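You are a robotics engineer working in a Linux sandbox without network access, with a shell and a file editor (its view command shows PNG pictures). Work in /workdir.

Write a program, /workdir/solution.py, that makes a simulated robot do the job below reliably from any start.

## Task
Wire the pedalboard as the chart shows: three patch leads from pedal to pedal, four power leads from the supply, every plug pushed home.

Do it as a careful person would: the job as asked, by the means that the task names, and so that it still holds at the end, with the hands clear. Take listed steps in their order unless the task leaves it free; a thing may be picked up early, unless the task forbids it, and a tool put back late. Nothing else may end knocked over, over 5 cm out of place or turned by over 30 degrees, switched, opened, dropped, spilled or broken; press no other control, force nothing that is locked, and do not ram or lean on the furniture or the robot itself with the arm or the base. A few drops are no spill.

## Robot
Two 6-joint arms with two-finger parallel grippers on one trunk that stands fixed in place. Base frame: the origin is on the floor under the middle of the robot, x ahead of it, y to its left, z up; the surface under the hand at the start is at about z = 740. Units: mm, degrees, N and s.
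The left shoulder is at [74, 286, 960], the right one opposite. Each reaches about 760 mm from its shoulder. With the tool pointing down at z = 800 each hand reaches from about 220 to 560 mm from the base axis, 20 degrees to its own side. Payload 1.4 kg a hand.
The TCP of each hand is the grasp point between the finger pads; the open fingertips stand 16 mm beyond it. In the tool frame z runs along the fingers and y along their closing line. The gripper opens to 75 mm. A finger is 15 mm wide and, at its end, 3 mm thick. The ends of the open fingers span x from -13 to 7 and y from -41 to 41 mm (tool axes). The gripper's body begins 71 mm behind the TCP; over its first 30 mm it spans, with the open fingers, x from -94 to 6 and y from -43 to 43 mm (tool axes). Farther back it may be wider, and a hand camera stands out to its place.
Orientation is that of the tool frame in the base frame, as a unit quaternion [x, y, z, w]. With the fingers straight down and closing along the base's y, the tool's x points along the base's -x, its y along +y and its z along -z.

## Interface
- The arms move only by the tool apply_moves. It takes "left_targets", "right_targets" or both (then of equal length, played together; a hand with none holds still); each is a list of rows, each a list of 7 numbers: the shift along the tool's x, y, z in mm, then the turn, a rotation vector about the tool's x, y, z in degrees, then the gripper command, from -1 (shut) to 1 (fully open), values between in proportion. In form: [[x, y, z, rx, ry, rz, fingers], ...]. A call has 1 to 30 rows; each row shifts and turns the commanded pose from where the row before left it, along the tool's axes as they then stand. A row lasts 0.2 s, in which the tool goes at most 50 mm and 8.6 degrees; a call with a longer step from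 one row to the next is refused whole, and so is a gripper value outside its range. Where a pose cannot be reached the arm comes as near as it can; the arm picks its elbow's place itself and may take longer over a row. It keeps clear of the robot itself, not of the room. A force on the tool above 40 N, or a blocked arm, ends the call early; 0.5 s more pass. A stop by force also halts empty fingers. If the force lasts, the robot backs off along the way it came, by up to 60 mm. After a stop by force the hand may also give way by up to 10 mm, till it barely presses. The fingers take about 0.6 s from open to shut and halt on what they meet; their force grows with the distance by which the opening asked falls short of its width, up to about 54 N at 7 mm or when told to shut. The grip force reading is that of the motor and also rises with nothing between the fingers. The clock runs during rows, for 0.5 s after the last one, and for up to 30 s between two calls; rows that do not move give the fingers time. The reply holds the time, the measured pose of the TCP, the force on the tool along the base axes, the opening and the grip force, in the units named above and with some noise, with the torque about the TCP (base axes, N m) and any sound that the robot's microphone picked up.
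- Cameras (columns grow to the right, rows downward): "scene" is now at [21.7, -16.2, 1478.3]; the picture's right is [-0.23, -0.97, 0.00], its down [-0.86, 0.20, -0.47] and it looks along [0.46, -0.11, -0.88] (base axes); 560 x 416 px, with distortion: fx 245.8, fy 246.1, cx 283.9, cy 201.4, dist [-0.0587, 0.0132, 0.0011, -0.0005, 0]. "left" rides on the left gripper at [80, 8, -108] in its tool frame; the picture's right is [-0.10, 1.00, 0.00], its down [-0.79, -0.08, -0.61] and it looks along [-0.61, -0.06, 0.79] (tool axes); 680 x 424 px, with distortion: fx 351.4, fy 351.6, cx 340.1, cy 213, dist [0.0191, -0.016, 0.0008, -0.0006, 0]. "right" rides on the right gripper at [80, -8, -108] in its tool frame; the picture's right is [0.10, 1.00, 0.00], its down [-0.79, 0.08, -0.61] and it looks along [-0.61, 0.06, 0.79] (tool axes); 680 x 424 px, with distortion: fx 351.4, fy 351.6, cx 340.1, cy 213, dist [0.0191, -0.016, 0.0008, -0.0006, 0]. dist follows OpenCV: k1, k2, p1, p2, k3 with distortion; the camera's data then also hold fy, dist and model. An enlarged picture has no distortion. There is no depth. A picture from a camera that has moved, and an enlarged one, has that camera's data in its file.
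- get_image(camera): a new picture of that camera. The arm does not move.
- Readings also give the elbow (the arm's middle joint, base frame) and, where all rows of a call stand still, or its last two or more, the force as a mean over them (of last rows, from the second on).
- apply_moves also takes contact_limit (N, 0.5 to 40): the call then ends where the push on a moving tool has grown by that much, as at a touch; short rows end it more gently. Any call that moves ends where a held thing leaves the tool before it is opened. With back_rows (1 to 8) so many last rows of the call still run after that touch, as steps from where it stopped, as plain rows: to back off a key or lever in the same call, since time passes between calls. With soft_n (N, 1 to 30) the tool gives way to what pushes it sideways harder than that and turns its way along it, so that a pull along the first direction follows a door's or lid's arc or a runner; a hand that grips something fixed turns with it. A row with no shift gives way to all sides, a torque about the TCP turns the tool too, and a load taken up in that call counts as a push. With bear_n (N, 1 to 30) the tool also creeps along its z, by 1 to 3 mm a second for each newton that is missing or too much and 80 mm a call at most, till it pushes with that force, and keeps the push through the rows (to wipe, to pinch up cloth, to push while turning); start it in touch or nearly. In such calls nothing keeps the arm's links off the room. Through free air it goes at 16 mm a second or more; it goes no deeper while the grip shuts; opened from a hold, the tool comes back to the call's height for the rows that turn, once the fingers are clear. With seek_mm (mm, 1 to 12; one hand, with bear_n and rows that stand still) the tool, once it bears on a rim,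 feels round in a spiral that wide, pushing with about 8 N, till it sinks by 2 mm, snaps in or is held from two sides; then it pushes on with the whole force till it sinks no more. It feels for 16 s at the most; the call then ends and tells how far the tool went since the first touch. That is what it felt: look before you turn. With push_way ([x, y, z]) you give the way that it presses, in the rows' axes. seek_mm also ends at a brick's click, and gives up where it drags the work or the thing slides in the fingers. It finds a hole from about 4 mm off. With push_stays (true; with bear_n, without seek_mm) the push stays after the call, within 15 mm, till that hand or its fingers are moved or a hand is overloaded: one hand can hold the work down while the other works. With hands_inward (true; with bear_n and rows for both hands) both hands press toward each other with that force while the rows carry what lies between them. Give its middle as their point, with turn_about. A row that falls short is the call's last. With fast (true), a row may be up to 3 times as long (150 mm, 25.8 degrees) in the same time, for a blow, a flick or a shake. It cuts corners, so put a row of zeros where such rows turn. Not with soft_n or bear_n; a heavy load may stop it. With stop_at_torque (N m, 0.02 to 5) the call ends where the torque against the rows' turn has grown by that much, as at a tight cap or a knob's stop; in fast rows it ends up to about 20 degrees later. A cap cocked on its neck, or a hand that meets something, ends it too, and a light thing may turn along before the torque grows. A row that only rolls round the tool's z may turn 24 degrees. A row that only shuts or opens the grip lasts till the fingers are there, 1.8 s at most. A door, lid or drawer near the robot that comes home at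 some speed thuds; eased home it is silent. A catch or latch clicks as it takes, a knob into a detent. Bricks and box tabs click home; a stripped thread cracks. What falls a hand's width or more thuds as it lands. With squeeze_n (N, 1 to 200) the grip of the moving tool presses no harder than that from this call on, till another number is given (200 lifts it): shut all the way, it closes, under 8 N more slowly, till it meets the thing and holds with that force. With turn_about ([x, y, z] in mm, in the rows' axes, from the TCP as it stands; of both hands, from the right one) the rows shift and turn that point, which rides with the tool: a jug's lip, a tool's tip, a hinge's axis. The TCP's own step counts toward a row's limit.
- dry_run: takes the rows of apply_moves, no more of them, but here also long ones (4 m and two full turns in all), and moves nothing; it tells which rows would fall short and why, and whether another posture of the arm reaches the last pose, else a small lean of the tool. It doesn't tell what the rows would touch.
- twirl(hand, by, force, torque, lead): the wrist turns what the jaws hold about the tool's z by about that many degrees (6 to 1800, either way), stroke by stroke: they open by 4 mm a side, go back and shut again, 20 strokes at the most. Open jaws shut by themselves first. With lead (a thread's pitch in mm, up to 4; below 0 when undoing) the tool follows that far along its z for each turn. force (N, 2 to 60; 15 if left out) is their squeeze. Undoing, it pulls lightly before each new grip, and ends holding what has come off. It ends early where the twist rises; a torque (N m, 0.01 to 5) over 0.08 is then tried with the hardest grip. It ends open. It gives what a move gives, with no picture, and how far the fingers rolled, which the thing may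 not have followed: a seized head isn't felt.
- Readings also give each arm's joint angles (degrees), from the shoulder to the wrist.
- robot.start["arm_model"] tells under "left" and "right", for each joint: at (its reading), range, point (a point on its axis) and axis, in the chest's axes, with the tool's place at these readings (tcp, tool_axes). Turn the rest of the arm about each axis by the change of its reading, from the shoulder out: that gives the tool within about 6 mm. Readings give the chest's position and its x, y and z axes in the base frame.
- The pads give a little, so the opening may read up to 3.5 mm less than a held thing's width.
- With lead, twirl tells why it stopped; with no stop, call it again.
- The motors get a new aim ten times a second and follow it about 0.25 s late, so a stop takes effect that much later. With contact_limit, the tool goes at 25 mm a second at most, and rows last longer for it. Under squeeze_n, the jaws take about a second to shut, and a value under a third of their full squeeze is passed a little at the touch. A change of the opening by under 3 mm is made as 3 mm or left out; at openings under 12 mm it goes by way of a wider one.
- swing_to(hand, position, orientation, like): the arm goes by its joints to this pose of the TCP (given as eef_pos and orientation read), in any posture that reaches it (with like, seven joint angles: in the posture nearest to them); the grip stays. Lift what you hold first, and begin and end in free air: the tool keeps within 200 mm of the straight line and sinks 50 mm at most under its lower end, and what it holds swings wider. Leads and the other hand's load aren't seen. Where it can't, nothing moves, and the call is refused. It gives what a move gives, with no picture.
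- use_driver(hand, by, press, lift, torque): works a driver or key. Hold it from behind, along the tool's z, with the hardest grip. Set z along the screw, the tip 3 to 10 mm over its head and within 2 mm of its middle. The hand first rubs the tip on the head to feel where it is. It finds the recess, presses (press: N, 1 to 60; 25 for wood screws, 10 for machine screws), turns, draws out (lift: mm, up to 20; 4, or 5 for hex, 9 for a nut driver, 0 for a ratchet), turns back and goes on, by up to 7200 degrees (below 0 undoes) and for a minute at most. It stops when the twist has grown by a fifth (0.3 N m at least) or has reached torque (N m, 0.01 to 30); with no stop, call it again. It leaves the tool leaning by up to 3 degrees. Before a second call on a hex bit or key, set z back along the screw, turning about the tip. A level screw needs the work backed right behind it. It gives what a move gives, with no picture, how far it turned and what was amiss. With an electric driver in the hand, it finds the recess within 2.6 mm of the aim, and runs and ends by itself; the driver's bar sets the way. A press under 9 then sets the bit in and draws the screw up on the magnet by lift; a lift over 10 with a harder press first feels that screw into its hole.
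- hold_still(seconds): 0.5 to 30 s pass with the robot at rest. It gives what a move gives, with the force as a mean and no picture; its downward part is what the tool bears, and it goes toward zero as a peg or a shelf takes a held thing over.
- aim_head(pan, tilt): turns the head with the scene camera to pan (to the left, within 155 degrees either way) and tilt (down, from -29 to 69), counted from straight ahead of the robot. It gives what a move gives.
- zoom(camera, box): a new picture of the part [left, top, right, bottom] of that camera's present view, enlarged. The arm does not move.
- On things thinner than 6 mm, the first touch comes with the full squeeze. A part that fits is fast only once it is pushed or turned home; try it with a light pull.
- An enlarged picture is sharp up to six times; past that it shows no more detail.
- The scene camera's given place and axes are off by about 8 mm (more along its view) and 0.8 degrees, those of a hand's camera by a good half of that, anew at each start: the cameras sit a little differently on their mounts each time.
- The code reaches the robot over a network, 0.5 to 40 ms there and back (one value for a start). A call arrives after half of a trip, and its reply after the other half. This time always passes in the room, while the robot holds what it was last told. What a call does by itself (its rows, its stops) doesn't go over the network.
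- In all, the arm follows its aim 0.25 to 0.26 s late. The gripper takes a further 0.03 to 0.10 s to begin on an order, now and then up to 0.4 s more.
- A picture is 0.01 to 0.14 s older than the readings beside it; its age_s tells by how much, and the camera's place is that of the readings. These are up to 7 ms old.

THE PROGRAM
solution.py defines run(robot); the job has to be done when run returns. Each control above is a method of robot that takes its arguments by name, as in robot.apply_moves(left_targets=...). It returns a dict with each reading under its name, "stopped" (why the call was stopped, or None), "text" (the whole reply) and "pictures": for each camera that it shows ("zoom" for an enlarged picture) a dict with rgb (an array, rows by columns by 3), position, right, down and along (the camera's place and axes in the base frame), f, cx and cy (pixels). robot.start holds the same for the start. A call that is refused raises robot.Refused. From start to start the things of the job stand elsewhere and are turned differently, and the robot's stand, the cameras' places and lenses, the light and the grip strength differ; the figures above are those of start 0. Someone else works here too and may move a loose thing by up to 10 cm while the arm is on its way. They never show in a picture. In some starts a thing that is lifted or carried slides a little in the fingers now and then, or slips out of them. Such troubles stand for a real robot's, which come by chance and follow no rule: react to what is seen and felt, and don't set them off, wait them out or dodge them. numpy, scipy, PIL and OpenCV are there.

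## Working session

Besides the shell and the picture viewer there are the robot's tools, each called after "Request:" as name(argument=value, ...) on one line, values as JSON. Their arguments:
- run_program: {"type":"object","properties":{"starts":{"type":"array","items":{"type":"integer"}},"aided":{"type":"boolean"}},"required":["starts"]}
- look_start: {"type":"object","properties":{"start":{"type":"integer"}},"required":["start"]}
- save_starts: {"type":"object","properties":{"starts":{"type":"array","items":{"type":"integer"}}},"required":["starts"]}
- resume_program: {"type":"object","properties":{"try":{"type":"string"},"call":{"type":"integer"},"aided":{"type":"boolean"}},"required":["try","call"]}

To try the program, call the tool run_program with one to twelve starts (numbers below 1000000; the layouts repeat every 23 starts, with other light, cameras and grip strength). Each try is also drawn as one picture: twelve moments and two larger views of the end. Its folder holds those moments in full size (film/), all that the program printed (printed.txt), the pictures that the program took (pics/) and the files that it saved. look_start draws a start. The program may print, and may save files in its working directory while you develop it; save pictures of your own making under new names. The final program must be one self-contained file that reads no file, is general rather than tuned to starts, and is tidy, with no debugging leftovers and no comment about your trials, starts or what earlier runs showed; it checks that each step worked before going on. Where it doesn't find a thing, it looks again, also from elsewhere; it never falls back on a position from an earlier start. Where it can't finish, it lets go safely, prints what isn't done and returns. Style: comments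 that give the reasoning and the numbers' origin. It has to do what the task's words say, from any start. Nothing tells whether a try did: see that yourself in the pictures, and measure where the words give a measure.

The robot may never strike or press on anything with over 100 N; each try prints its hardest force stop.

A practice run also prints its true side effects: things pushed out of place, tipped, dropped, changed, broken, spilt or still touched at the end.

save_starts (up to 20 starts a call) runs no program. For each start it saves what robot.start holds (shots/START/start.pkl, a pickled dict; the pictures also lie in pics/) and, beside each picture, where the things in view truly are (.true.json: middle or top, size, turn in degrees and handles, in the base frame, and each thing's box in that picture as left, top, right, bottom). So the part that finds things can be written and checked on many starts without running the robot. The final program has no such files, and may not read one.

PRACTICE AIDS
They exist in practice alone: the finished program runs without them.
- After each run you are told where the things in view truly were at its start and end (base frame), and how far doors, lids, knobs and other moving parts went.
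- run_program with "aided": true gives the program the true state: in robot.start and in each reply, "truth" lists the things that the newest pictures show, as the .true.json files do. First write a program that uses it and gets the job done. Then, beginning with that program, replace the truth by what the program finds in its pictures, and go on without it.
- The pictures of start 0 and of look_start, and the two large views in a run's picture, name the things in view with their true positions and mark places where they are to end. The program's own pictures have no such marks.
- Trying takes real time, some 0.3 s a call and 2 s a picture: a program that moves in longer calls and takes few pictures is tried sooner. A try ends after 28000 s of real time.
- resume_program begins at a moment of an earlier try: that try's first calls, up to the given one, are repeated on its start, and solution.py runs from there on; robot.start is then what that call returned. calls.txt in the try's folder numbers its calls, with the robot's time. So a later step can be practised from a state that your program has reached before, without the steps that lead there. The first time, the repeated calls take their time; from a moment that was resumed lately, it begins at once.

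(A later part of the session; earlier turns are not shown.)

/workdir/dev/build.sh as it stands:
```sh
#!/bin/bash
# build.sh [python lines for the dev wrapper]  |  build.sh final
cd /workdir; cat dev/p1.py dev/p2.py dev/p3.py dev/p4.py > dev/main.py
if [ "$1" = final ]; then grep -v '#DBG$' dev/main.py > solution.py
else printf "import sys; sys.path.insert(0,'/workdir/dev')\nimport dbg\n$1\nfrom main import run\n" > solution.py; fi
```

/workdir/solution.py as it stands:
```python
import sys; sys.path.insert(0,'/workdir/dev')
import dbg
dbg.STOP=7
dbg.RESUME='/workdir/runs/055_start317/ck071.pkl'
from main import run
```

```bash
cd /workdir/dev && sed -n 331,660p p4.py
```

```text
            # The free fit may have taken the relief for more body, and so the plug for a nearer one.
            fits += [fitted(guess, about(EZ, plug.heading), level=True) for guess in guesses]
            # Or its cable may hold it up: nose on the table, or all of it in the air.
            for height, pitch in ((4, 18), (9, 34), (19, 30), (29, 25)):
                ends = np.outer((1, -1), towards(plug.heading)) * kind.body / 2
                front, rear = eye.drop(flat + ends, lying + height + np.array([-1, 1]) * np.sin(pitch * RAD) * kind.body / 2)
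                if shows((front + rear) / 2) > .45:
                    fits.append(fitted((front + rear) / 2, about(EZ, bearing(front - rear)) @ about(EY, pitch)))
        if not fits:
            raise Miss('it no longer lies where it was seen')
        return max(fits, key=lambda fit: fit[0])[1:]

    def close_on(self, grasp, middle, axes):
        """Brings the fingers down round a plug in this pose, and shuts them."""
        arm, kind, heading = grasp.arm, grasp.kind, bearing(axes[:, 0])
        by_cable = kind.grip > kind.body
        middle = middle + (axes[:, 0] - towards(heading)) * (kind.body / 2 - kind.grip)     # as if level at the pads
        p, R = grip_pose(kind, middle, heading, *grasp.style)
        q, margin = arm.solve(p, R, arm.q)
        if margin < 1:        # the last joint is at its limit: stay a little more askew
            R = about(EZ, -arm.side * np.sign(q[5]) * (1 - max(margin, -8))) @ R
        detour = [(p + grasp.aside + height * EZ, R) for height in (HOVER + 14, 19) if grasp.aside.any()]
        arm.send(arm.route(*detour, (p + 19 * EZ, R)))
        arm.settle(p + 14 * EZ, R, 2, 3)
        left = arm.settle(p, R, 1.5, 2)
        dbg.log('  down', left @ about(EZ, heading), arm.reply[arm.name + '_force'])  #DBG
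        if left[2] < -4.5:
            raise Miss('a finger came down on something')
        if pitch_of(axes) > STEEP:      # in a light grip it turns level when it is set down on the table
            arm.grip(0, squeeze=2)
            caught, sink = arm.opening > kind.width - 2.5, (middle[2] - TABLE - kind.width / 2) * EZ
            if not caught:
                arm.grip(opening_for(kind, grasp.style.skew))
            left = arm.settle(p - sink, R, 1, 4)
            middle, axes = middle - sink - left * caught, about(EZ, heading)
            dbg.log('  flatten', caught, arm.opening, sink[2], left)  #DBG
        elif (by_cable or grasp.style.lean) and not grasp.style.lift:      # the tips have to slide on the table
            arm.nudge(p - 6 * EZ, R)
        arm.grip(0)
        dbg.log('  grip', arm.opening, (arm.pose()[0] - p) @ about(EZ, heading))  #DBG
        # The pads give about 1 mm. A cable is too thin to tell; the next look shows if it has come along.
        if not by_cable and not kind.width - 2.5 < arm.opening < kind.width + 1:
            raise Miss(f'the fingers closed at {arm.opening:.1f} mm, not on the plug alone')
        p, R = arm.pose()
        along = axes[:, 0] @ R * [1, 0, 1]
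        along /= norm(along)
        across = EY * -np.sign(along[0])
        return Hold(kind, (middle + (towards(heading) - axes[:, 0]) * (kind.body / 2 - kind.grip) - p) @ R * [1, 0, 1],
                    np.array([along, across, np.cross(along, across)]).T)

    def check_hold(self, arm, hold):
        """Measures the plug between the fingers; their flat pads leave it free only in their plane."""
        kind = hold.kind
        if arm.opening < kind.width - 2.5:
            raise Miss('the plug has slipped out')
        view = arm.in_tool(arm.zoom(body_corners(*hold, 7)))
        middle, axes, _ = fit_plug(view, kind._replace(width=kind.held), *hold[1:], (2, .7, 2), (1.5, 4, .7))
        dbg.log('  hold', (middle - hold.middle) @ hold.axes, rotv(hold.axes.T @ axes) / RAD, dbg.LAST[1], 'at', middle @ posture(0.).T, arm.opening)  #DBG
        # Its distance, told by its size alone, is no surer than what was known before.
        return Hold(kind, view.p + (middle - view.p) * (1 + norm(hold.middle - view.p) / norm(middle - view.p)) / 2, axes)

    def let_go(self, arm, kind):
        arm.grip(kind.width + 9)
        p, R = arm.pose()
        arm.go((p + 20 * EZ, R), (np.r_[p[:2], CARRY + 10], R))

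    def lay(self, arm, kind, p, R):
        """Sets the held plug down with the tool in this pose."""
        arm.carry((np.r_[p[:2], CARRY], R), (p + 10 * EZ, R))
        arm.settle(p + EZ, R, 2, 1)
        self.let_go(arm, kind)

    # Putting a plug in.

    def sight(self, arm, socket):
        """Where the arm has to reckon this socket's mouth, by what its own camera shows."""
        mouth = SOCKETS[socket] * EY
        for again in (False, True):
            view, seen = arm.look()
            if seen:
                target = view.p + view.R @ seen.R.T @ (mouth - seen.p)
                dbg.log('  target', target - mouth)  #DBG
                if again or norm(target - mouth) < 3:
                    return target
            if not again:
                self.watch()
        raise Miss(f'the hand camera does not see {socket}')

    def insert(self, arm, hold, socket):
        """From above the socket, with a plug in the hand, until it is in."""
        # The mouth guides a pin from 2 mm off. The height is the least sure, so after a miss that
        # is varied first.
        drives = 0
        for i, (dy, dz) in enumerate(((0, 0), (0, 0), (0, -1.6), (0, 1.6), (1.6, 0), (-1.6, 0), (0, -3.2), (0, 3.2))):
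            if i in (0, 1, 4):
                mouth = self.sight(arm, socket)
            hold = self.check_hold(arm, hold)
            tip, R = hold.aligned()
            target = mouth + (0, dy, dz)
            if i == 0:
                arm.go((target + (-16, 0, 18) - R @ tip, R), (target - 9 * EX - R @ tip, R))
            arm.settle(target - 5.5 * EX - R @ tip, R, 1.5, 3)
            for depth in (-4, -2.5, -1):      # small steps, in which no joint has to turn back
                arm.nudge(target + depth * EX - R @ tip, R)
                dbg.log('     step', depth, arm.pose()[0] + arm.pose()[1] @ tip - target)  #DBG
            dbg.mark(self, arm, hold, target, socket)  #DBG
            push = Push(arm, hold, target)
            if push.enter():
                if self.seat(push, socket):
                    return
                drives += 1
            arm.go((target - 8 * EX - R @ tip, R))
            if drives == 2:       # it gave way but didn't go in: the plug isn't held as it seems
                break
        raise Miss(f'the pin did not find {socket}')

    def seat(self, push, socket):
        """Drives the plug in as far as it goes, and notes how far that is. False if it isn't in at all."""
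        self.seated[socket] = 3
        if socket in self.snapped:      # a plug snaps only once, and the rest of its way is easy
            push.drive(15.5)
            self.seated[socket] = HOME
            self.snapped[socket] += 1
        elif push.drive(28):
            self.seated[socket] = HOME
            self.snapped[socket] = 0
        elif ((depth := push.depth()) > 15 and push.kind is PATCH) or push.holds():
            self.seated[socket] = np.clip(push.kind.pin - depth, 3, push.kind.pin - 3)
            push.press(0, 0, 0)
        else:
            del self.seated[socket]
        if push.bracing:
            self.withdraw(push.arm.other)
        return socket in self.seated

    def gauge(self, arm, socket):
        """Measures and notes how far the plug in this socket stands out. Gives the socket's mouth."""
        kind, mouth = TAKES[socket], self.sight(arm, socket)
        expected = mouth - (kind.body / 2 + self.seated[socket]) * EX
        middle, axes, _, view = self.measure(arm, kind, expected, np.eye(3), (2.5, .7, 2.5), (10, 2, 1.5))
        pin = view.drop(middle + axes[:, 0] * (kind.body / 2 + 3), mouth[2])     # the body may droop, the pin can't
        gap = 3 - (pin - mouth)[0]
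        bare = (norm(find_marks(arm.in_room(arm.wide), 3)[0] - SOCKETS[socket] * EY) < 1).any()     # the socket's ring shows
        dbg.log('  seat', socket, middle - mouth + kind.body / 2 * EX, np.r_[-gap, (pin - mouth)[1], bare], rotv(axes) / RAD, dbg.LAST[1])  #DBG
        if bare or gap > 5:
            self.snapped.pop(socket, None)
        # With each further push it is likelier that the measure is off than that the plug is.
        home = socket in self.snapped and gap < HOME * (1 + self.snapped[socket])
        self.seated[socket] = 0 if home else np.clip(gap, HOME, kind.pin)
        return mouth

    def push_home(self, arm, socket):
        """Takes hold of a plug that stands out of its socket, and pushes it home. The grip is 2 mm
        farther back than usual, so that the fingers surely don't meet the pedal first."""
        kind, style = TAKES[socket], Style(0., 0., STYLES[socket_costs(arm, socket).argmin(), 2], 0.)
        grasp = Grasp(arm, kind._replace(grip=kind.grip + 2), style, np.zeros(3))
        p, R = grip_pose(kind, np.array([-kind.body / 2 - self.seated[socket], SOCKETS[socket], 0]), 0., *style)
        arm.width = opening_for(kind, 0)
        arm.go((np.r_[p[:2], 70], R), (p + HOVER * EZ, R), swing=True)
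        mouth = self.gauge(arm, socket)
        if not (gap := self.seated[socket]):
            return
        try:
            hold = self.close_on(grasp, mouth - (kind.body / 2 + gap) * EX, np.eye(3))._replace(kind=kind)
        except Miss:
            if arm.opening < kind.width - 2.5:       # the plug has fallen out
                del self.seated[socket]
                self.snapped.pop(socket, None)
            raise
        p, R = arm.pose()
        if not self.seat(Push(arm, hold, (p + R @ hold.aligned()[0]) * [0, 1, 1] + mouth * EX), socket):
            self.insert(arm, hold, socket)
        if gap < 1:       # it looked home and has borne the hardest push, so its snap went unheard
            self.snapped.setdefault(socket, 0)
            self.seated[socket] = HOME
        self.let_go(arm, kind)
        self.gauge(arm, socket)

    def inspect(self):
        """Looks at all plugs once more, for the later work may have drawn one out."""
        for arm in self.arms:
            arm.width = 75
            for y in (208 * arm.side, 76 * arm.side):
                arm.go((np.array([-45, y, 65]), posture(0.)), swing=True)
                for socket in self.seated:
                    if abs(SOCKETS[socket] - y) < 62:
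                        self.gauge(arm, socket)
            self.park(arm)

    # The whole job.

    def perform(self, step, eye):
        arm = step.grasp.arm
        hold = self.take(step.lead.colour, step.plug, step.grasp, eye)
        self.tries.append(step.socket or step.lead.colour)
        p, R = arm.pose()
        if step.grasp.aside.any():
            arm.carry((p + 7 * EZ, R), (p + step.grasp.aside + 7 * EZ, R))
        p = p + step.grasp.aside
        if step.socket is None:
            arm.carry((np.r_[p[:2], CARRY], R))
            self.lay(arm, hold.kind, *step.way[0])
            return
        arm.carry((p + 25 * EZ, R))
        hold = self.check_hold(arm, hold)
        arm.carry((np.r_[p[:2], CARRY], R), *step.way)
        self.insert(arm, hold, step.socket)
        self.tries.clear()
        self.let_go(arm, hold.kind)
        self.gauge(arm, step.socket)

    def withdraw(self, arm):
        p, R = arm.pose()
        arm.send(arm.arc(arm.aim, arm.solve(np.r_[p[:2], max(p[2] + 10, 80)], R, arm.q)[0]))
        self.park(arm)

    def put_down(self, arm, planner, step):
        """Lays a held plug down. One whose lead is half in goes back to where it lay. Any other stays
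        close by, for its stiff cable would push other leads off the table if it were drawn back."""
        kind, (p, R) = step.grasp.kind, arm.pose()
        if p[0] > STAGE and p[2] < CARRY - 10:
            arm.go((p - 8 * EX, R), (np.r_[STAGE, p[1], CARRY], R))
            p, R = arm.pose()
        if step.lead.socket:
            lying = np.r_[step.plug.middle[:2], TABLE + kind.width / 2] + step.grasp.aside
            return self.lay(arm, kind, *grip_pose(kind, lying, step.plug.heading, *step.grasp.style))
        dx, dy, turn = corners(np.arange(0, -121, -20), np.arange(-60, 61, 30), (0, -30, 30, -60, 60)).T
        places, Q = np.c_[min(p[0], STAGE) + dx, p[1] + dy, 0 * dx + TABLE + 18], about(EZ, turn) @ R
        blocked = (arm.solve(places, Q, arm.q)[1] < 1) | hits_board(places, Q, 22, self.seated)
        i = np.argmin(np.hypot(dx, dy) / 40 + np.abs(turn) / 30 + 6 * planner.under_arch(places, heading_of(Q)) + NEVER * blocked)
        self.lay(arm, kind, places[i], Q[i])

    def clear(self):
        """Opens the fingers, and takes both arms off the table."""
        for arm in self.arms:
            for _ in range(3):
                try:
                    if arm.pose()[0][2] < 150 or arm.width == 0:
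                        arm.grip(max(arm.width, 22))
                        self.withdraw(arm)
                    break
                except Miss as why:
                    print(f'{arm.name} arm: {why}')

    def next_plug(self):
        """Looks the table over, and takes the best step that it finds."""
        for views in self.outlooks():
            planner = Planner(self, views[0], *self.survey(views))
            if steps := planner.steps():
                break
        else:
            if not self.misses:
                return False
            self.misses.clear()
            raise Miss('only steps that have failed before are left')
        step, arm = steps[0], steps[0].grasp.arm
        dbg.step(self, steps)  #DBG
        self.leads = [lead for lead in planner.leads if lead is not step.lead]
        self.misses.append((arm, pads_on(step.grasp.kind, *step.plug[:2])))
        try:
            self.perform(step, planner.eye)
            if step.socket:       # a step that only lays a plug down stays noted: if it has worked, nothing lies there now
                self.misses.pop()
            self.park(arm)
        except Miss:
            if arm.width == 0 and arm.opening > 3 and arm.pose()[0][2] > TABLE + 28 and step.socket not in self.seated:
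                self.put_down(arm, planner, step)
            raise
        return True

    def wire(self):
        for arm in self.arms:
            self.park(arm)
        self.locate_board()
        for arm in self.arms:
            self.calibrate(arm)
        self.work()

    def work(self):
        pushes, inspected = [], False
        for _ in range(100):
            dbg.checkpoint(self)  #DBG
            pushes = [socket for socket in pushes if socket in self.seated]
            socket = next((socket for socket, gap in self.seated.items() if gap and pushes.count(socket) < 5), None)
            try:
                if socket:
                    pushes.append(socket)
                    arm = min(self.arms, key=lambda arm: socket_costs(arm, socket).min() - np.sign(arm.side * SOCKETS[socket]) * 5)
                    self.watch()
                    self.push_home(arm, socket)
                    self.park(arm)
                elif len(self.seated) < len(TAKES):
                    inspected = False
                    if not self.next_plug():
                        print('No loose plug can be taken.')
                        return
                elif not inspected:
                    self.inspect()
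                    inspected = True
                else:
                    return
            except (Miss, self.robot.Refused) as why:
                print(f'Once more, for {why}')
                dbg.log('MISS', why)  #DBG
                self.clear()


def run(robot):
    job = Job(robot)
    job = dbg.begin(job)  #DBG
    try:
        job.wire()
    except (Miss, robot.Refused) as why:
        print(f'Stopped: {why}')
        job.clear()
    open_sockets = [socket for line in CHART for socket in line[1:] if job.seated.get(socket) != 0]
    print('Not done: ' + ', '.join(open_sockets) if open_sockets else 'All seven leads are in.')
    dbg.end(job)  #DBG
```

```bash
cd /workdir/dev && for f in p1 p2 p3 p4; do cp $f.py $f.058; done; ./build.sh "dbg.STOP=70" && cat ../solution.py && cat sum.sh && cat depth.py && python -c "
for s in (340,333,324,338,334,322,323,325,326,327,328,363): print(s, s%23, end='; ')"
```

```text
import sys; sys.path.insert(0,'/workdir/dev')
import dbg
dbg.STOP=70
from main import run
#!/bin/bash
# one line per round
for d in "$@"; do echo "## $d"; awk '
/^== round/ {if(l)print l; l=sprintf("r%s c%s",$3,$5); n=0}
/^ step/ {s=$0; sub(/^ step /,"",s); gsub(/\.[0-9]+/,"",s); sub(/ \([0-9]+ \[.*/,"",s); sub(/ \[0 0\]/,"",s); sub(/ \(0 0 30 0\)/,"",s); sub(/None.*/,"LAY",s); l=l" "s}
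/  mark/ {n++}
/pushed/ {l=l sprintf(" | %s%s %sN d%.0f",(n>1? n"x ":""),($3=="True"?"ok":"NO"),int($4),$5)}
/stops so far/ {l=l (/40 N \(the/?" F!":" b")}
/out of reach,/ {l=l" R!"}
/caught/ {l=l" CAUGHT"}
/^  seat/ {g=$0; sub(/^[^]]*\] \[/,"",g); split(g,a," "); l=l" g"a[1]}
/^MISS/ {l=l" "substr($0,1,70)}
/^END/ {print l; print $0}' /workdir/runs/$d/log.txt; done
import numpy as np
def check(name,s):
    P=np.array([float(x) for x in s.split()]).reshape(-1,2); k=np.r_[np.zeros(6),np.ones(len(P)-6)]
    A=np.c_[np.ones(len(P)),P[:,1],k]; c=np.linalg.lstsq(A,P[:,0],rcond=None)[0]
    r=(P[:,0]-A@c)/np.hypot(1,c[1]); print(name,'power behind patch %.1f'%(-c[2]/np.hypot(1,c[1])),'residuals',np.round(r,1))
if __name__=='__main__':
  for n,s in {115:'498 97 501 52 517 -283 518 -327 504 -9 514 -221 498 -70 490 127 494 21 501 -100',
116:'458 216 462 171 498 -207 494 -163 467 110 488 -101 448 245 466 48 484 -133 472 -11',
118:'503 255 499 211 466 -123 462 -167 493 149 472 -61 480 90 498 286 462 -91 474 30',
119:'493 202 495 158 510 -177 512 -221 497 96 507 -115 484 233 491 35 496 -25 502 -147',
120:'523 249 521 205 503 -130 501 -174 518 143 507 -68 518 280 507 83 498 -99 504 23',
121:'465 206 470 162 504 -172 509 -216 476 100 498 -110 455 236 475 39 494 -142 481 -21',
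122:'482 -56 479 -100 507 323 504 279 500 217 486 6 502 354 489 157 477 -25 485 97',
125:'493 172 489 128 459 -207 455 -251 483 66 465 -145 488 203 469 6 455 -175 465 -54',
126:'501 129 508 85 560 -247 567 -291 518 24 551 -186 489 158 520 -38 548 -217 529 -97',
128:'472 -51 472 -96 474 329 474 284 474 222 472 10 466 161 467 359 466 101 465 -21',
135:'507 231 507 186 503 -149 502 -194 506 124 503 -87 500 261 497 64 496 -119 497 3',
137:'505 267 500 223 464 -111 459 -155 493 161 471 -49 480 101 501 298 460 -80 473 42'}.items(): check(n,s)
340 18; 333 11; 324 2; 338 16; 334 12; 322 0; 323 1; 325 3; 326 4; 327 5; 328 6; 363 18; 
```

Request:
run_program(starts=[340,333,324,338,334,322,323,325,326,327,328,363])

```text
start 340: the program ran to its end; ended at 1095 s after 760 calls; force stops 0; side effects: none; picture: runs/058_start340/film.png
truly, at the start (base frame, mm): orange patch lead middle [291.0, 219.0, 743.0]; orange patch plug middle [301.0, 321.0, 746.0], turned -165.0 degrees; orange patch plug middle [280.0, 116.0, 746.0], turned -165.0 degrees; orange patch lead middle [325.0, -130.0, 743.0]; orange patch plug middle [328.0, -27.0, 746.0], turned -161.0 degrees; orange patch plug middle [322.0, -233.0, 746.0], turned -161.0 degrees; blue patch lead middle [234.0, 126.0, 743.0]; blue patch plug middle [231.0, 306.0, 746.0], turned -161.0 degrees; blue patch plug middle [238.0, -54.0, 746.0], turned -160.0 degrees; black power lead middle [405.0, 115.0, 742.0]; black power plug middle [372.0, 262.0, 745.0], turned -156.0 degrees; black power plug middle [448.0, -32.0, 745.0], turned -155.0 degrees; white power lead middle [310.0, -55.0, 742.0]; white power plug middle [342.0, 49.0, 745.0], turned 176.0 degrees; white power plug middle [278.0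, -159.0, 745.0], turned 175.0 degrees; white power lead middle [442.0, 209.0, 742.0]
truly, at the end (base frame, mm): orange patch lead middle [439.0, 183.0, 775.0]; orange patch plug middle [502.0, 202.0, 781.0], turned 76.0 degrees; orange patch plug middle [504.0, 158.0, 781.0], turned -91.0 degrees; orange patch lead middle [455.0, -196.0, 774.0]; orange patch plug middle [518.0, -178.0, 781.0], turned 79.0 degrees; orange patch plug middle [520.0, -222.0, 781.0], turned 107.0 degrees; blue patch lead middle [431.0, -2.0, 764.0]; blue patch plug middle [516.0, -116.0, 781.0], turned 84.0 degrees; blue patch plug middle [507.0, 96.0, 781.0], turned 119.0 degrees; black power lead middle [433.0, 139.0, 772.0]; black power plug middle [502.0, 35.0, 781.0], turned 68.0 degrees; black power plug middle [494.0, 232.0, 781.0], turned 172.0 degrees; white power lead middle [455.0, -82.0, 774.0]; white power plug middle [510.0, -147.0, 781.0], turned 6.0 degrees; white power plug middle [505.0, -25.0, 781.0], turned 93.0 degrees; white power lead middle [448.0, 70.0, 779.0]
All seven leads are in.
calls 760 real 1996

start 333: the program ran to its end; ended at 1181 s after 797 calls; force stops 0; side effects: none; picture: runs/058_start333/film.png
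truly, at the start (base frame, mm): orange patch lead middle [364.0, 171.0, 745.0]; orange patch plug middle [336.0, 270.0, 746.0], turned 8.0 degrees; orange patch plug middle [394.0, 73.0, 747.0], turned -123.0 degrees; orange patch lead middle [360.0, -116.0, 743.0]; orange patch plug middle [352.0, -14.0, 746.0], turned -155.0 degrees; orange patch plug middle [367.0, -219.0, 746.0], turned -155.0 degrees; blue patch lead middle [294.0, -38.0, 743.0]; blue patch plug middle [295.0, 141.0, 746.0], turned -162.0 degrees; blue patch plug middle [293.0, -218.0, 746.0], turned -162.0 degrees; black power lead middle [395.0, 96.0, 742.0]; black power plug middle [403.0, 248.0, 745.0], turned -173.0 degrees; black power plug middle [386.0, -56.0, 745.0], turned -175.0 degrees; white power lead middle [402.0, -240.0, 742.0]; white power plug middle [411.0, -131.0, 745.0], turned -172.0 degrees; white power plug middle [393.0, -348.0, 745.0], turned -173.0 degrees; white power lead middle [491.0, 179.0, 742.0]
truly, at the end (base frame, mm): orange patch lead middle [443.0, 109.0, 776.0]; orange patch plug middle [502.0, 128.0, 781.0], turned -81.0 degrees; orange patch plug middle [509.0, 84.0, 781.0], turned 107.0 degrees; orange patch lead middle [503.0, -271.0, 775.0]; orange patch plug middle [564.0, -247.0, 781.0], turned -80.0 degrees; orange patch plug middle [571.0, -291.0, 781.0], turned 111.0 degrees; blue patch lead middle [452.0, -86.0, 766.0]; blue patch plug middle [519.0, 23.0, 781.0], turned -74.0 degrees; blue patch plug middle [554.0, -186.0, 781.0], turned 140.0 degrees; black power lead middle [445.0, 52.0, 779.0]; black power plug middle [490.0, 157.0, 781.0], turned -54.0 degrees; black power plug middle [522.0, -38.0, 782.0], turned -81.0 degrees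; white power lead middle [489.0, -161.0, 775.0]; white power plug middle [552.0, -218.0, 781.0], turned -44.0 degrees; white power plug middle [532.0, -97.0, 781.0], turned 100.0 degrees; white power lead middle [464.0, -10.0, 778.0]
All seven leads are in.
calls 797 real 2232

start 324: the program ran to its end; ended at 1274 s after 863 calls; force stops 0; side effects: none; picture: runs/058_start324/film.png
truly, at the start (base frame, mm): orange patch lead middle [235.0, 128.0, 743.0]; orange patch plug middle [205.0, 226.0, 746.0], turned -142.0 degrees; orange patch plug middle [266.0, 29.0, 746.0], turned -142.0 degrees; orange patch lead middle [234.0, -231.0, 747.0]; orange patch plug middle [257.0, -131.0, 746.0], turned 168.0 degrees; orange patch plug middle [218.0, -333.0, 747.0], turned -14.0 degrees; blue patch lead middle [237.0, -167.0, 743.0]; blue patch plug middle [217.0, 12.0, 746.0], turned -156.0 degrees; blue patch plug middle [256.0, -346.0, 746.0], turned -158.0 degrees; black power lead middle [347.0, -5.0, 742.0]; black power plug middle [327.0, 146.0, 745.0], turned -163.0 degrees; black power plug middle [366.0, -156.0, 745.0], turned -165.0 degrees; white power lead middle [330.0, -181.0, 742.0]; white power plug middle [328.0, -72.0, 745.0], turned -166.0 degrees; white power plug middle [332.0, -290.0, 745.0], turned -167.0 degrees; white power lead middle [371.0, 137.0, 742.0]
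truly, at the end (base frame, mm): orange patch lead middle [338.0, 143.0, 771.0]; orange patch plug middle [399.0, 154.0, 781.0], turned -87.0 degrees; orange patch plug middle [398.0, 109.0, 781.0], turned 96.0 degrees; orange patch lead middle [332.0, -250.0, 785.0]; orange patch plug middle [394.0, -226.0, 781.0], turned 88.0 degrees; orange patch plug middle [394.0, -271.0, 781.0], turned 90.0 degrees; blue patch lead middle [312.0, -47.0, 767.0]; blue patch plug middle [398.0, 47.0, 781.0], turned -85.0 degrees; blue patch plug middle [395.0, -164.0, 781.0], turned -92.0 degrees; black power lead middle [328.0, 96.0, 771.0]; black power plug middle [392.0, 184.0, 781.0], turned -26.0 degrees; black power plug middle [390.0, -13.0, 780.0], turned -93.0 degrees; white power lead middle [335.0, -128.0, 775.0]; white power plug middle [387.0, -195.0, 781.0], turned 76.0 degrees; white power plug middle [389.0, -73.0, 781.0], turned 90.0 degrees; white power lead middle [339.0, 17.0, 783.0]
All seven leads are in.
calls 863 real 2374

start 338: the program ran to its end; ended at 1157 s after 778 calls; force stops 0; side effects: none; picture: runs/058_start338/film.png
truly, at the start (base frame, mm): orange patch lead middle [241.0, 179.0, 743.0]; orange patch plug middle [234.0, 282.0, 746.0], turned -155.0 degrees; orange patch plug middle [248.0, 76.0, 746.0], turned -156.0 degrees; orange patch lead middle [265.0, -208.0, 743.0]; orange patch plug middle [263.0, -105.0, 746.0], turned -158.0 degrees; orange patch plug middle [266.0, -311.0, 746.0], turned -158.0 degrees; blue patch lead middle [217.0, -63.0, 743.0]; blue patch plug middle [208.0, 117.0, 746.0], turned -159.0 degrees; blue patch plug middle [226.0, -242.0, 746.0], turned -158.0 degrees;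 black power lead middle [302.0, 143.0, 742.0]; black power plug middle [275.0, 293.0, 745.0], turned -160.0 degrees; black power plug middle [328.0, -7.0, 745.0], turned -160.0 degrees; white power lead middle [329.0, -243.0, 742.0]; white power plug middle [323.0, -134.0, 745.0], turned -164.0 degrees; white power plug middle [335.0, -352.0, 745.0], turned -165.0 degrees; white power lead middle [360.0, 185.0, 742.0]
truly, at the end (base frame, mm): orange patch lead middle [350.0, 171.0, 775.0]; orange patch plug middle [412.0, 193.0, 781.0], turned 80.0 degrees; orange patch plug middle [416.0, 149.0, 781.0], turned -87.0 degrees; orange patch lead middle [385.0, -205.0, 774.0]; orange patch plug middle [447.0, -185.0, 781.0], turned -80.0 degrees; orange patch plug middle [451.0, -229.0, 781.0], turned 108.0 degrees; blue patch lead middle [347.0, -17.0, 766.0]; blue patch plug middle [422.0, 87.0, 781.0], turned -76.0 degrees; blue patch plug middle [442.0, -123.0, 781.0], turned -133.0 degrees; black power lead middle [347.0, 127.0, 770.0]; black power plug middle [420.0, 26.0, 781.0], turned 122.0 degrees; black power plug middle [402.0, 223.0, 781.0], turned 172.0 degrees; white power lead middle [378.0, -94.0, 776.0]; white power plug middle [426.0, -34.0, 781.0], turned -84.0 degrees; white power plug middle [437.0, -155.0, 781.0], turned -98.0 degrees; white power lead middle [365.0, 59.0, 777.0]
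All seven leads are in.
calls 778 real 2115

start 334: the program ran to its end; ended at 1178 s after 810 calls; force stops 0; side effects: none; picture: runs/058_start334/film.png
truly, at the start (base frame, mm): orange patch lead middle [268.0, 303.0, 743.0]; orange patch plug middle [257.0, 405.0, 746.0], turned -153.0 degrees; orange patch plug middle [279.0, 200.0, 746.0], turned -153.0 degrees; orange patch lead middle [261.0, -47.0, 743.0]; orange patch plug middle [280.0, 54.0, 746.0], turned -170.0 degrees; orange patch plug middle [242.0, -148.0, 746.0], turned -170.0 degrees; blue patch lead middle [218.0, 216.0, 743.0]; blue patch plug middle [216.0, 396.0, 746.0], turned -161.0 degrees; blue patch plug middle [220.0, 36.0, 746.0], turned -161.0 degrees; black power lead middle [324.0, 257.0, 742.0]; black power plug middle [316.0, 409.0, 745.0], turned -167.0 degrees; black power plug middle [336.0, 105.0, 745.0], turned -166.0 degrees; white power lead middle [324.0, -59.0, 742.0]; white power plug middle [324.0, 50.0, 745.0], turned -167.0 degrees; white power plug middle [324.0, -168.0, 745.0], turned -168.0 degrees; white power lead middle [356.0, 329.0, 742.0]
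truly, at the end (base frame, mm): orange patch lead middle [348.0, -33.0, 774.0]; orange patch plug middle [413.0, -23.0, 781.0], turned -93.0 degrees; orange patch plug middle [410.0, -67.0, 781.0], turned 109.0 degrees; orange patch lead middle [370.0, 347.0, 774.0]; orange patch plug middle [432.0, 312.0, 781.0], turned -70.0 degrees; orange patch plug middle [435.0, 357.0, 781.0], turned 113.0 degrees; blue patch lead middle [339.0, 159.0, 767.0]; blue patch plug middle [429.0, 251.0, 781.0], turned -73.0 degrees; blue patch plug middle [416.0, 39.0, 781.0], turned 135.0 degrees; black power lead middle [358.0, 301.0, 774.0]; black power plug middle [418.0, 190.0, 781.0], turned 72.0 degrees; black power plug middle [429.0, 388.0, 781.0], turned 88.0 degrees; white power lead middle [358.0, 78.0, 776.0]; white power plug middle [414.0, 130.0, 782.0], turned -97.0 degrees; white power plug middle [407.0, 8.0, 781.0], turned 139.0 degrees; white power lead middle [368.0, 232.0, 780.0]
Once more, for out of the left arm's reach
Once more, for out of the left arm's reach
All seven leads are in.
calls 810 real 2138

start 322: the program ran to its end; ended at 1127 s after 759 calls; force stops 1, the hardest at 40 N; side effects: none; picture: runs/058_start322/film.png
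truly, at the start (base frame, mm): orange patch lead middle [298.0, 83.0, 743.0]; orange patch plug middle [319.0, 184.0, 746.0], turned -54.0 degrees; orange patch plug middle [281.0, -19.0, 747.0], turned 136.0 degrees; orange patch lead middle [313.0, -253.0, 743.0]; orange patch plug middle [321.0, -151.0, 746.0], turned -164.0 degrees; orange patch plug middle [305.0, -356.0, 746.0], turned -164.0 degrees; blue patch lead middle [276.0, 11.0, 743.0]; blue patch plug middle [274.0, 193.0, 746.0], turned 168.0 degrees; blue patch plug middle [278.0, -166.0, 746.0], turned -165.0 degrees; black power lead middle [357.0, 87.0, 742.0]; black power plug middle [372.0, 238.0, 745.0], turned -176.0 degrees; black power plug middle [340.0, -64.0, 745.0], turned -176.0 degrees; white power lead middle [441.0, -301.0, 742.0]; white power plug middle [442.0, -192.0, 745.0], turned -168.0 degrees; white power plug middle [440.0, -410.0, 745.0], turned -169.0 degrees; white power lead middle [459.0, 19.0, 742.0]
truly, at the end (base frame, mm): orange patch lead middle [434.0, 77.0, 775.0]; orange patch plug middle [497.0, 96.0, 781.0], turned 75.0 degrees; orange patch plug middle [500.0, 52.0, 781.0], turned -87.0 degrees; orange patch lead middle [454.0, -300.0, 774.0]; orange patch plug middle [517.0, -283.0, 781.0], turned -78.0 degrees; orange patch plug middle [519.0, -327.0, 781.0], turned 111.0 degrees; blue patch lead middle [423.0, -113.0, 765.0]; blue patch plug middle [503.0, -10.0, 781.0], turned -77.0 degrees; blue patch plug middle [514.0, -221.0, 781.0], turned 171.0 degrees; black power lead middle [428.0, 32.0, 771.0]; black power plug middle [498.0, -71.0, 781.0], turned 83.0 degrees; black power plug middle [489.0, 127.0, 781.0], turned 154.0 degrees; white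 power lead middle [444.0, -36.0, 776.0]; white power plug middle [494.0, 21.0, 781.0], turned -53.0 degrees; white power plug middle [500.0, -101.0, 781.0], turned -161.0 degrees; white power lead middle [451.0, -189.0, 775.0]
Once more, for out of the left arm's reach
All seven leads are in.
calls 759 real 2047

start 323: the program ran to its end; ended at 1144 s after 779 calls; force stops 1, the hardest at 40 N; side effects: none; picture: runs/058_start323/film.png
truly, at the start (base frame, mm): orange patch lead middle [296.0, 222.0, 743.0]; orange patch plug middle [299.0, 325.0, 746.0], turned -161.0 degrees; orange patch plug middle [292.0, 119.0, 746.0], turned -161.0 degrees; orange patch lead middle [312.0, -94.0, 743.0]; orange patch plug middle [326.0, 8.0, 746.0], turned -167.0 degrees; orange patch plug middle [299.0, -197.0, 746.0], turned -167.0 degrees; blue patch lead middle [229.0, -35.0, 743.0]; blue patch plug middle [231.0, 144.0, 746.0], turned -163.0 degrees; blue patch plug middle [227.0, -215.0, 746.0], turned -162.0 degrees; black power lead middle [373.0, 163.0, 742.0]; black power plug middle [381.0, 314.0, 745.0], turned -173.0 degrees; black power plug middle [369.0, 10.0, 745.0], turned -172.0 degrees; white power lead middle [362.0, -176.0, 742.0]; white power plug middle [352.0, -68.0, 745.0], turned -161.0 degrees; white power plug middle [373.0, -285.0, 745.0], turned -163.0 degrees; white power lead middle [409.0, 225.0, 742.0]
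truly, at the end (base frame, mm): orange patch lead middle [396.0, 194.0, 775.0]; orange patch plug middle [458.0, 215.0, 781.0], turned 80.0 degrees; orange patch plug middle [462.0, 171.0, 781.0], turned -88.0 degrees; orange patch lead middle [432.0, -182.0, 775.0]; orange patch plug middle [498.0, -207.0, 781.0], turned -75.0 degrees; orange patch plug middle [494.0, -163.0, 781.0], turned -109.0 degrees; blue patch lead middle [394.0, 6.0, 766.0]; blue patch plug middle [468.0, 110.0, 781.0], turned -74.0 degrees; blue patch plug middle [488.0, -101.0, 781.0], turned -102.0 degrees; black power lead middle [392.0, 148.0, 770.0]; black power plug middle [448.0, 245.0, 781.0], turned -13.0 degrees; black power plug middle [466.0, 49.0, 781.0], turned -100.0 degrees; white power lead middle [424.0, -72.0, 775.0]; white power plug middle [484.0, -133.0, 781.0], turned 67.0 degrees; white power plug middle [472.0, -11.0, 781.0], turned 96.0 degrees; white power lead middle [411.0, 81.0, 779.0]
All seven leads are in.
calls 779 real 2062

start 325: the program ran to its end; ended at 1168 s after 798 calls; force stops 0; side effects: none; picture: runs/058_start325/film.png
truly, at the start (base frame, mm): orange patch lead middle [318.0, 218.0, 745.0]; orange patch plug middle [312.0, 321.0, 747.0], turned -89.0 degrees; orange patch plug middle [322.0, 115.0, 747.0], turned -89.0 degrees; orange patch lead middle [297.0, -98.0, 743.0]; orange patch plug middle [295.0, 5.0, 746.0], turned -158.0 degrees; orange patch plug middle [299.0, -201.0, 746.0], turned -158.0 degrees; blue patch lead middle [235.0, 26.0, 743.0]; blue patch plug middle [229.0, 206.0, 746.0], turned -160.0 degrees; blue patch plug middle [241.0, -154.0, 746.0], turned -159.0 degrees; black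 power lead middle [313.0, 224.0, 742.0]; black power plug middle [275.0, 368.0, 745.0], turned -156.0 degrees; black power plug middle [357.0, 81.0, 745.0], turned -39.0 degrees; white power lead middle [368.0, -111.0, 742.0]; white power plug middle [352.0, -3.0, 745.0], turned -158.0 degrees; white power plug middle [385.0, -219.0, 745.0], turned -160.0 degrees; white power lead middle [364.0, 284.0, 742.0]
truly, at the end (base frame, mm): orange patch lead middle [438.0, 245.0, 776.0]; orange patch plug middle [503.0, 255.0, 781.0], turned 69.0 degrees; orange patch plug middle [499.0, 211.0, 781.0], turned -95.0 degrees; orange patch lead middle [402.0, -131.0, 774.0]; orange patch plug middle [466.0, -123.0, 781.0], turned -94.0 degrees; orange patch plug middle [462.0, -167.0, 781.0], turned 93.0 degrees; blue patch lead middle [399.0, 64.0, 782.0]; blue patch plug middle [493.0, 150.0, 781.0], turned 55.0 degrees; blue patch plug middle [473.0, -61.0, 781.0], turned 98.0 degrees; black power lead middle [425.0, 201.0, 779.0]; black power plug middle [499.0, 286.0, 781.0], turned -96.0 degrees; black power plug middle [480.0, 90.0, 781.0], turned -44.0 degrees; white power lead middle [418.0, -18.0, 780.0]; white power plug middle [462.0, -92.0, 781.0], turned 48.0 degrees; white power plug middle [474.0, 30.0, 781.0], turned 84.0 degrees; white power lead middle [433.0, 130.0, 786.0]
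Once more, for its cable has caught on something
All seven leads are in.
calls 798 real 2183

start 326: the program ran to its end; ended at 1168 s after 784 calls; force stops 0; side effects: none; picture: runs/058_start326/film.png
truly, at the start (base frame, mm): orange patch lead middle [277.0, 165.0, 743.0]; orange patch plug middle [281.0, 268.0, 746.0], turned -162.0 degrees; orange patch plug middle [272.0, 63.0, 746.0], turned -162.0 degrees; orange patch lead middle [314.0, -151.0, 743.0]; orange patch plug middle [308.0, -48.0, 746.0], turned -156.0 degrees; orange patch plug middle [320.0, -253.0, 746.0], turned -156.0 degrees; blue patch lead middle [253.0, -1.0, 743.0]; blue patch plug middle [238.0, 179.0, 746.0], turned -157.0 degrees; blue patch plug middle [268.0, -180.0, 746.0], turned -157.0 degrees; black power lead middle [354.0, 119.0, 742.0]; black power plug middle [340.0, 271.0, 745.0], turned -165.0 degrees; black power plug middle [368.0, -32.0, 745.0], turned -163.0 degrees; white power lead middle [405.0, -226.0, 743.0]; white power plug middle [448.0, -126.0, 746.0], turned -114.0 degrees; white power plug middle [361.0, -326.0, 745.0], turned 172.0 degrees; white power lead middle [392.0, 129.0, 744.0]
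truly, at the end (base frame, mm): orange patch lead middle [428.0, 183.0, 775.0]; orange patch plug middle [491.0, 203.0, 781.0], turned 80.0 degrees; orange patch plug middle [493.0, 158.0, 781.0], turned -93.0 degrees; orange patch lead middle [445.0, -195.0, 773.0]; orange patch plug middle [508.0, -177.0, 781.0], turned 85.0 degrees; orange patch plug middle [510.0, -221.0, 781.0], turned 110.0 degrees; blue patch lead middle [416.0, -4.0, 767.0]; blue patch plug middle [496.0, 96.0, 781.0], turned -71.0 degrees; blue patch plug middle [506.0, -115.0, 781.0], turned -110.0 degrees; black power lead middle [422.0, 140.0, 772.0]; black power plug middle [483.0, 233.0, 781.0], turned -58.0 degrees; black power plug middle [491.0, 35.0, 781.0], turned -97.0 degrees; white power lead middle [443.0, -82.0, 777.0]; white power plug middle [494.0, -24.0, 782.0], turned -94.0 degrees; white power plug middle [500.0, -146.0, 781.0], turned -165.0 degrees; white power lead middle [438.0, 70.0, 779.0]
All seven leads are in.
calls 784 real 2181

start 327: the program ran to its end; ended at 1236 s after 822 calls; force stops 1, the hardest at 40 N; side effects: none; picture: runs/058_start327/film.png
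truly, at the start (base frame, mm): orange patch lead middle [316.0, 221.0, 743.0]; orange patch plug middle [312.0, 324.0, 746.0], turned -157.0 degrees; orange patch plug middle [320.0, 118.0, 746.0], turned -157.0 degrees; orange patch lead middle [305.0, -167.0, 743.0]; orange patch plug middle [314.0, -64.0, 746.0], turned -164.0 degrees; orange patch plug middle [297.0, -269.0, 746.0], turned -164.0 degrees; blue patch lead middle [265.0, -20.0, 743.0]; blue patch plug middle [271.0, 160.0, 746.0], turned -164.0 degrees; blue patch plug middle [260.0, -199.0, 746.0], turned -163.0 degrees; black power lead middle [395.0, 71.0, 742.0]; black power plug middle [354.0, 218.0, 745.0], turned -155.0 degrees; black power plug middle [435.0, -76.0, 745.0], turned -155.0 degrees; white power lead middle [409.0, -201.0, 743.0]; white power plug middle [359.0, -105.0, 745.0], turned 17.0 degrees; white power plug middle [457.0, -296.0, 745.0], turned -136.0 degrees; white power lead middle [438.0, 231.0, 742.0]
truly, at the end (base frame, mm): orange patch lead middle [458.0, 237.0, 775.0]; orange patch plug middle [523.0, 250.0, 781.0], turned 51.0 degrees; orange patch plug middle [521.0, 205.0, 781.0], turned -94.0 degrees; orange patch lead middle [439.0, -141.0, 773.0]; orange patch plug middle [503.0, -130.0, 781.0], turned -88.0 degrees; orange patch plug middle [501.0, -174.0, 781.0], turned 106.0 degrees; blue patch lead middle [429.0, 52.0, 767.0]; blue patch plug middle [518.0, 143.0, 781.0], turned -74.0 degrees; blue patch plug middle [507.0, -68.0, 781.0], turned -130.0 degrees; black power lead middle [449.0, 195.0, 774.0]; black power plug middle [517.0, 281.0, 781.0], turned 13.0 degrees; black power plug middle [507.0, 83.0, 780.0], turned -177.0 degrees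; white power lead middle [449.0, -29.0, 774.0]; white power plug middle [498.0, -99.0, 781.0], turned 72.0 degrees; white power plug middle [504.0, 23.0, 781.0], turned 88.0 degrees; white power lead middle [459.0, 118.0, 783.0]
All seven leads are in.
calls 822 real 2271

start 328: the program ran to its end; ended at 1097 s after 738 calls; force stops 0; side effects: none; picture: runs/058_start328/film.png
truly, at the start (base frame, mm): orange patch lead middle [299.0, 124.0, 743.0]; orange patch plug middle [293.0, 227.0, 746.0], turned -156.0 degrees; orange patch plug middle [305.0, 21.0, 746.0], turned -156.0 degrees; orange patch lead middle [294.0, -198.0, 743.0]; orange patch plug middle [297.0, -95.0, 746.0], turned -161.0 degrees; orange patch plug middle [291.0, -301.0, 746.0], turned -161.0 degrees; blue patch lead middle [247.0, -37.0, 743.0]; blue patch plug middle [241.0, 143.0, 746.0], turned -160.0 degrees; blue patch plug middle [253.0, -216.0, 746.0], turned -159.0 degrees; black power lead middle [350.0, 106.0, 742.0]; black power plug middle [349.0, 258.0, 745.0], turned -170.0 degrees; black power plug middle [350.0, -46.0, 745.0], turned -170.0 degrees; white power lead middle [332.0, -218.0, 742.0]; white power plug middle [328.0, -109.0, 745.0], turned -165.0 degrees; white power plug middle [337.0, -327.0, 745.0], turned -166.0 degrees; white power lead middle [434.0, 175.0, 742.0]
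truly, at the end (base frame, mm): orange patch lead middle [406.0, 185.0, 775.0]; orange patch plug middle [469.0, 207.0, 781.0], turned 78.0 degrees; orange patch plug middle [473.0, 163.0, 781.0], turned -85.0 degrees; orange patch lead middle [443.0, -192.0, 774.0]; orange patch plug middle [505.0, -171.0, 781.0], turned 89.0 degrees; orange patch plug middle [509.0, -215.0, 781.0], turned 103.0 degrees; blue patch lead middle [405.0, -2.0, 766.0]; blue patch plug middle [479.0, 101.0, 781.0], turned -24.0 degrees; blue patch plug middle [499.0, -109.0, 781.0], turned 119.0 degrees; black power lead middle [403.0, 139.0, 770.0]; black power plug middle [478.0, 40.0, 781.0], turned 83.0 degrees; black power plug middle [459.0, 237.0, 781.0], turned 139.0 degrees; white power lead middle [436.0, -80.0, 774.0]; white power plug middle [495.0, -141.0, 781.0], turned 75.0 degrees; white power plug middle [483.0, -20.0, 781.0], turned 96.0 degrees; white power lead middle [421.0, 73.0, 779.0]
All seven leads are in.
calls 738 real 2078

start 363: the program ran to its end; ended at 1180 s after 790 calls; force stops 0; side effects: none; picture: runs/058_start363/film.png
truly, at the start (base frame, mm): orange patch lead middle [291.0, 219.0, 743.0]; orange patch plug middle [301.0, 321.0, 746.0], turned -165.0 degrees; orange patch plug middle [280.0, 116.0, 746.0], turned -165.0 degrees; orange patch lead middle [325.0, -130.0, 743.0]; orange patch plug middle [328.0, -27.0, 746.0], turned -161.0 degrees; orange patch plug middle [322.0, -233.0, 746.0], turned -161.0 degrees; blue patch lead middle [234.0, 126.0, 743.0]; blue patch plug middle [231.0, 306.0, 746.0], turned -161.0 degrees; blue patch plug middle [238.0, -54.0, 746.0], turned -160.0 degrees; black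 power lead middle [405.0, 115.0, 742.0]; black power plug middle [372.0, 262.0, 745.0], turned -156.0 degrees; black power plug middle [448.0, -32.0, 745.0], turned -155.0 degrees; white power lead middle [310.0, -55.0, 742.0]; white power plug middle [342.0, 49.0, 745.0], turned 176.0 degrees; white power plug middle [278.0, -159.0, 745.0], turned 175.0 degrees; white power lead middle [442.0, 209.0, 742.0]
truly, at the end (base frame, mm): orange patch lead middle [438.0, 183.0, 775.0]; orange patch plug middle [502.0, 202.0, 781.0], turned 79.0 degrees; orange patch plug middle [504.0, 158.0, 781.0], turned -90.0 degrees; orange patch lead middle [455.0, -196.0, 774.0]; orange patch plug middle [519.0, -178.0, 781.0], turned 80.0 degrees; orange patch plug middle [521.0, -222.0, 781.0], turned 99.0 degrees; blue patch lead middle [436.0, -1.0, 766.0]; blue patch plug middle [516.0, -116.0, 781.0], turned 92.0 degrees; blue patch plug middle [507.0, 96.0, 781.0], turned 105.0 degrees; black power lead middle [433.0, 140.0, 771.0]; black power plug middle [493.0, 232.0, 781.0], turned -145.0 degrees; black power plug middle [502.0, 35.0, 782.0], turned -82.0 degrees; white power lead middle [454.0, -83.0, 777.0]; white power plug middle [510.0, -147.0, 781.0], turned -4.0 degrees; white power plug middle [505.0, -25.0, 781.0], turned 92.0 degrees; white power lead middle [449.0, 68.0, 780.0]
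All seven leads are in.
calls 790 real 2143
```

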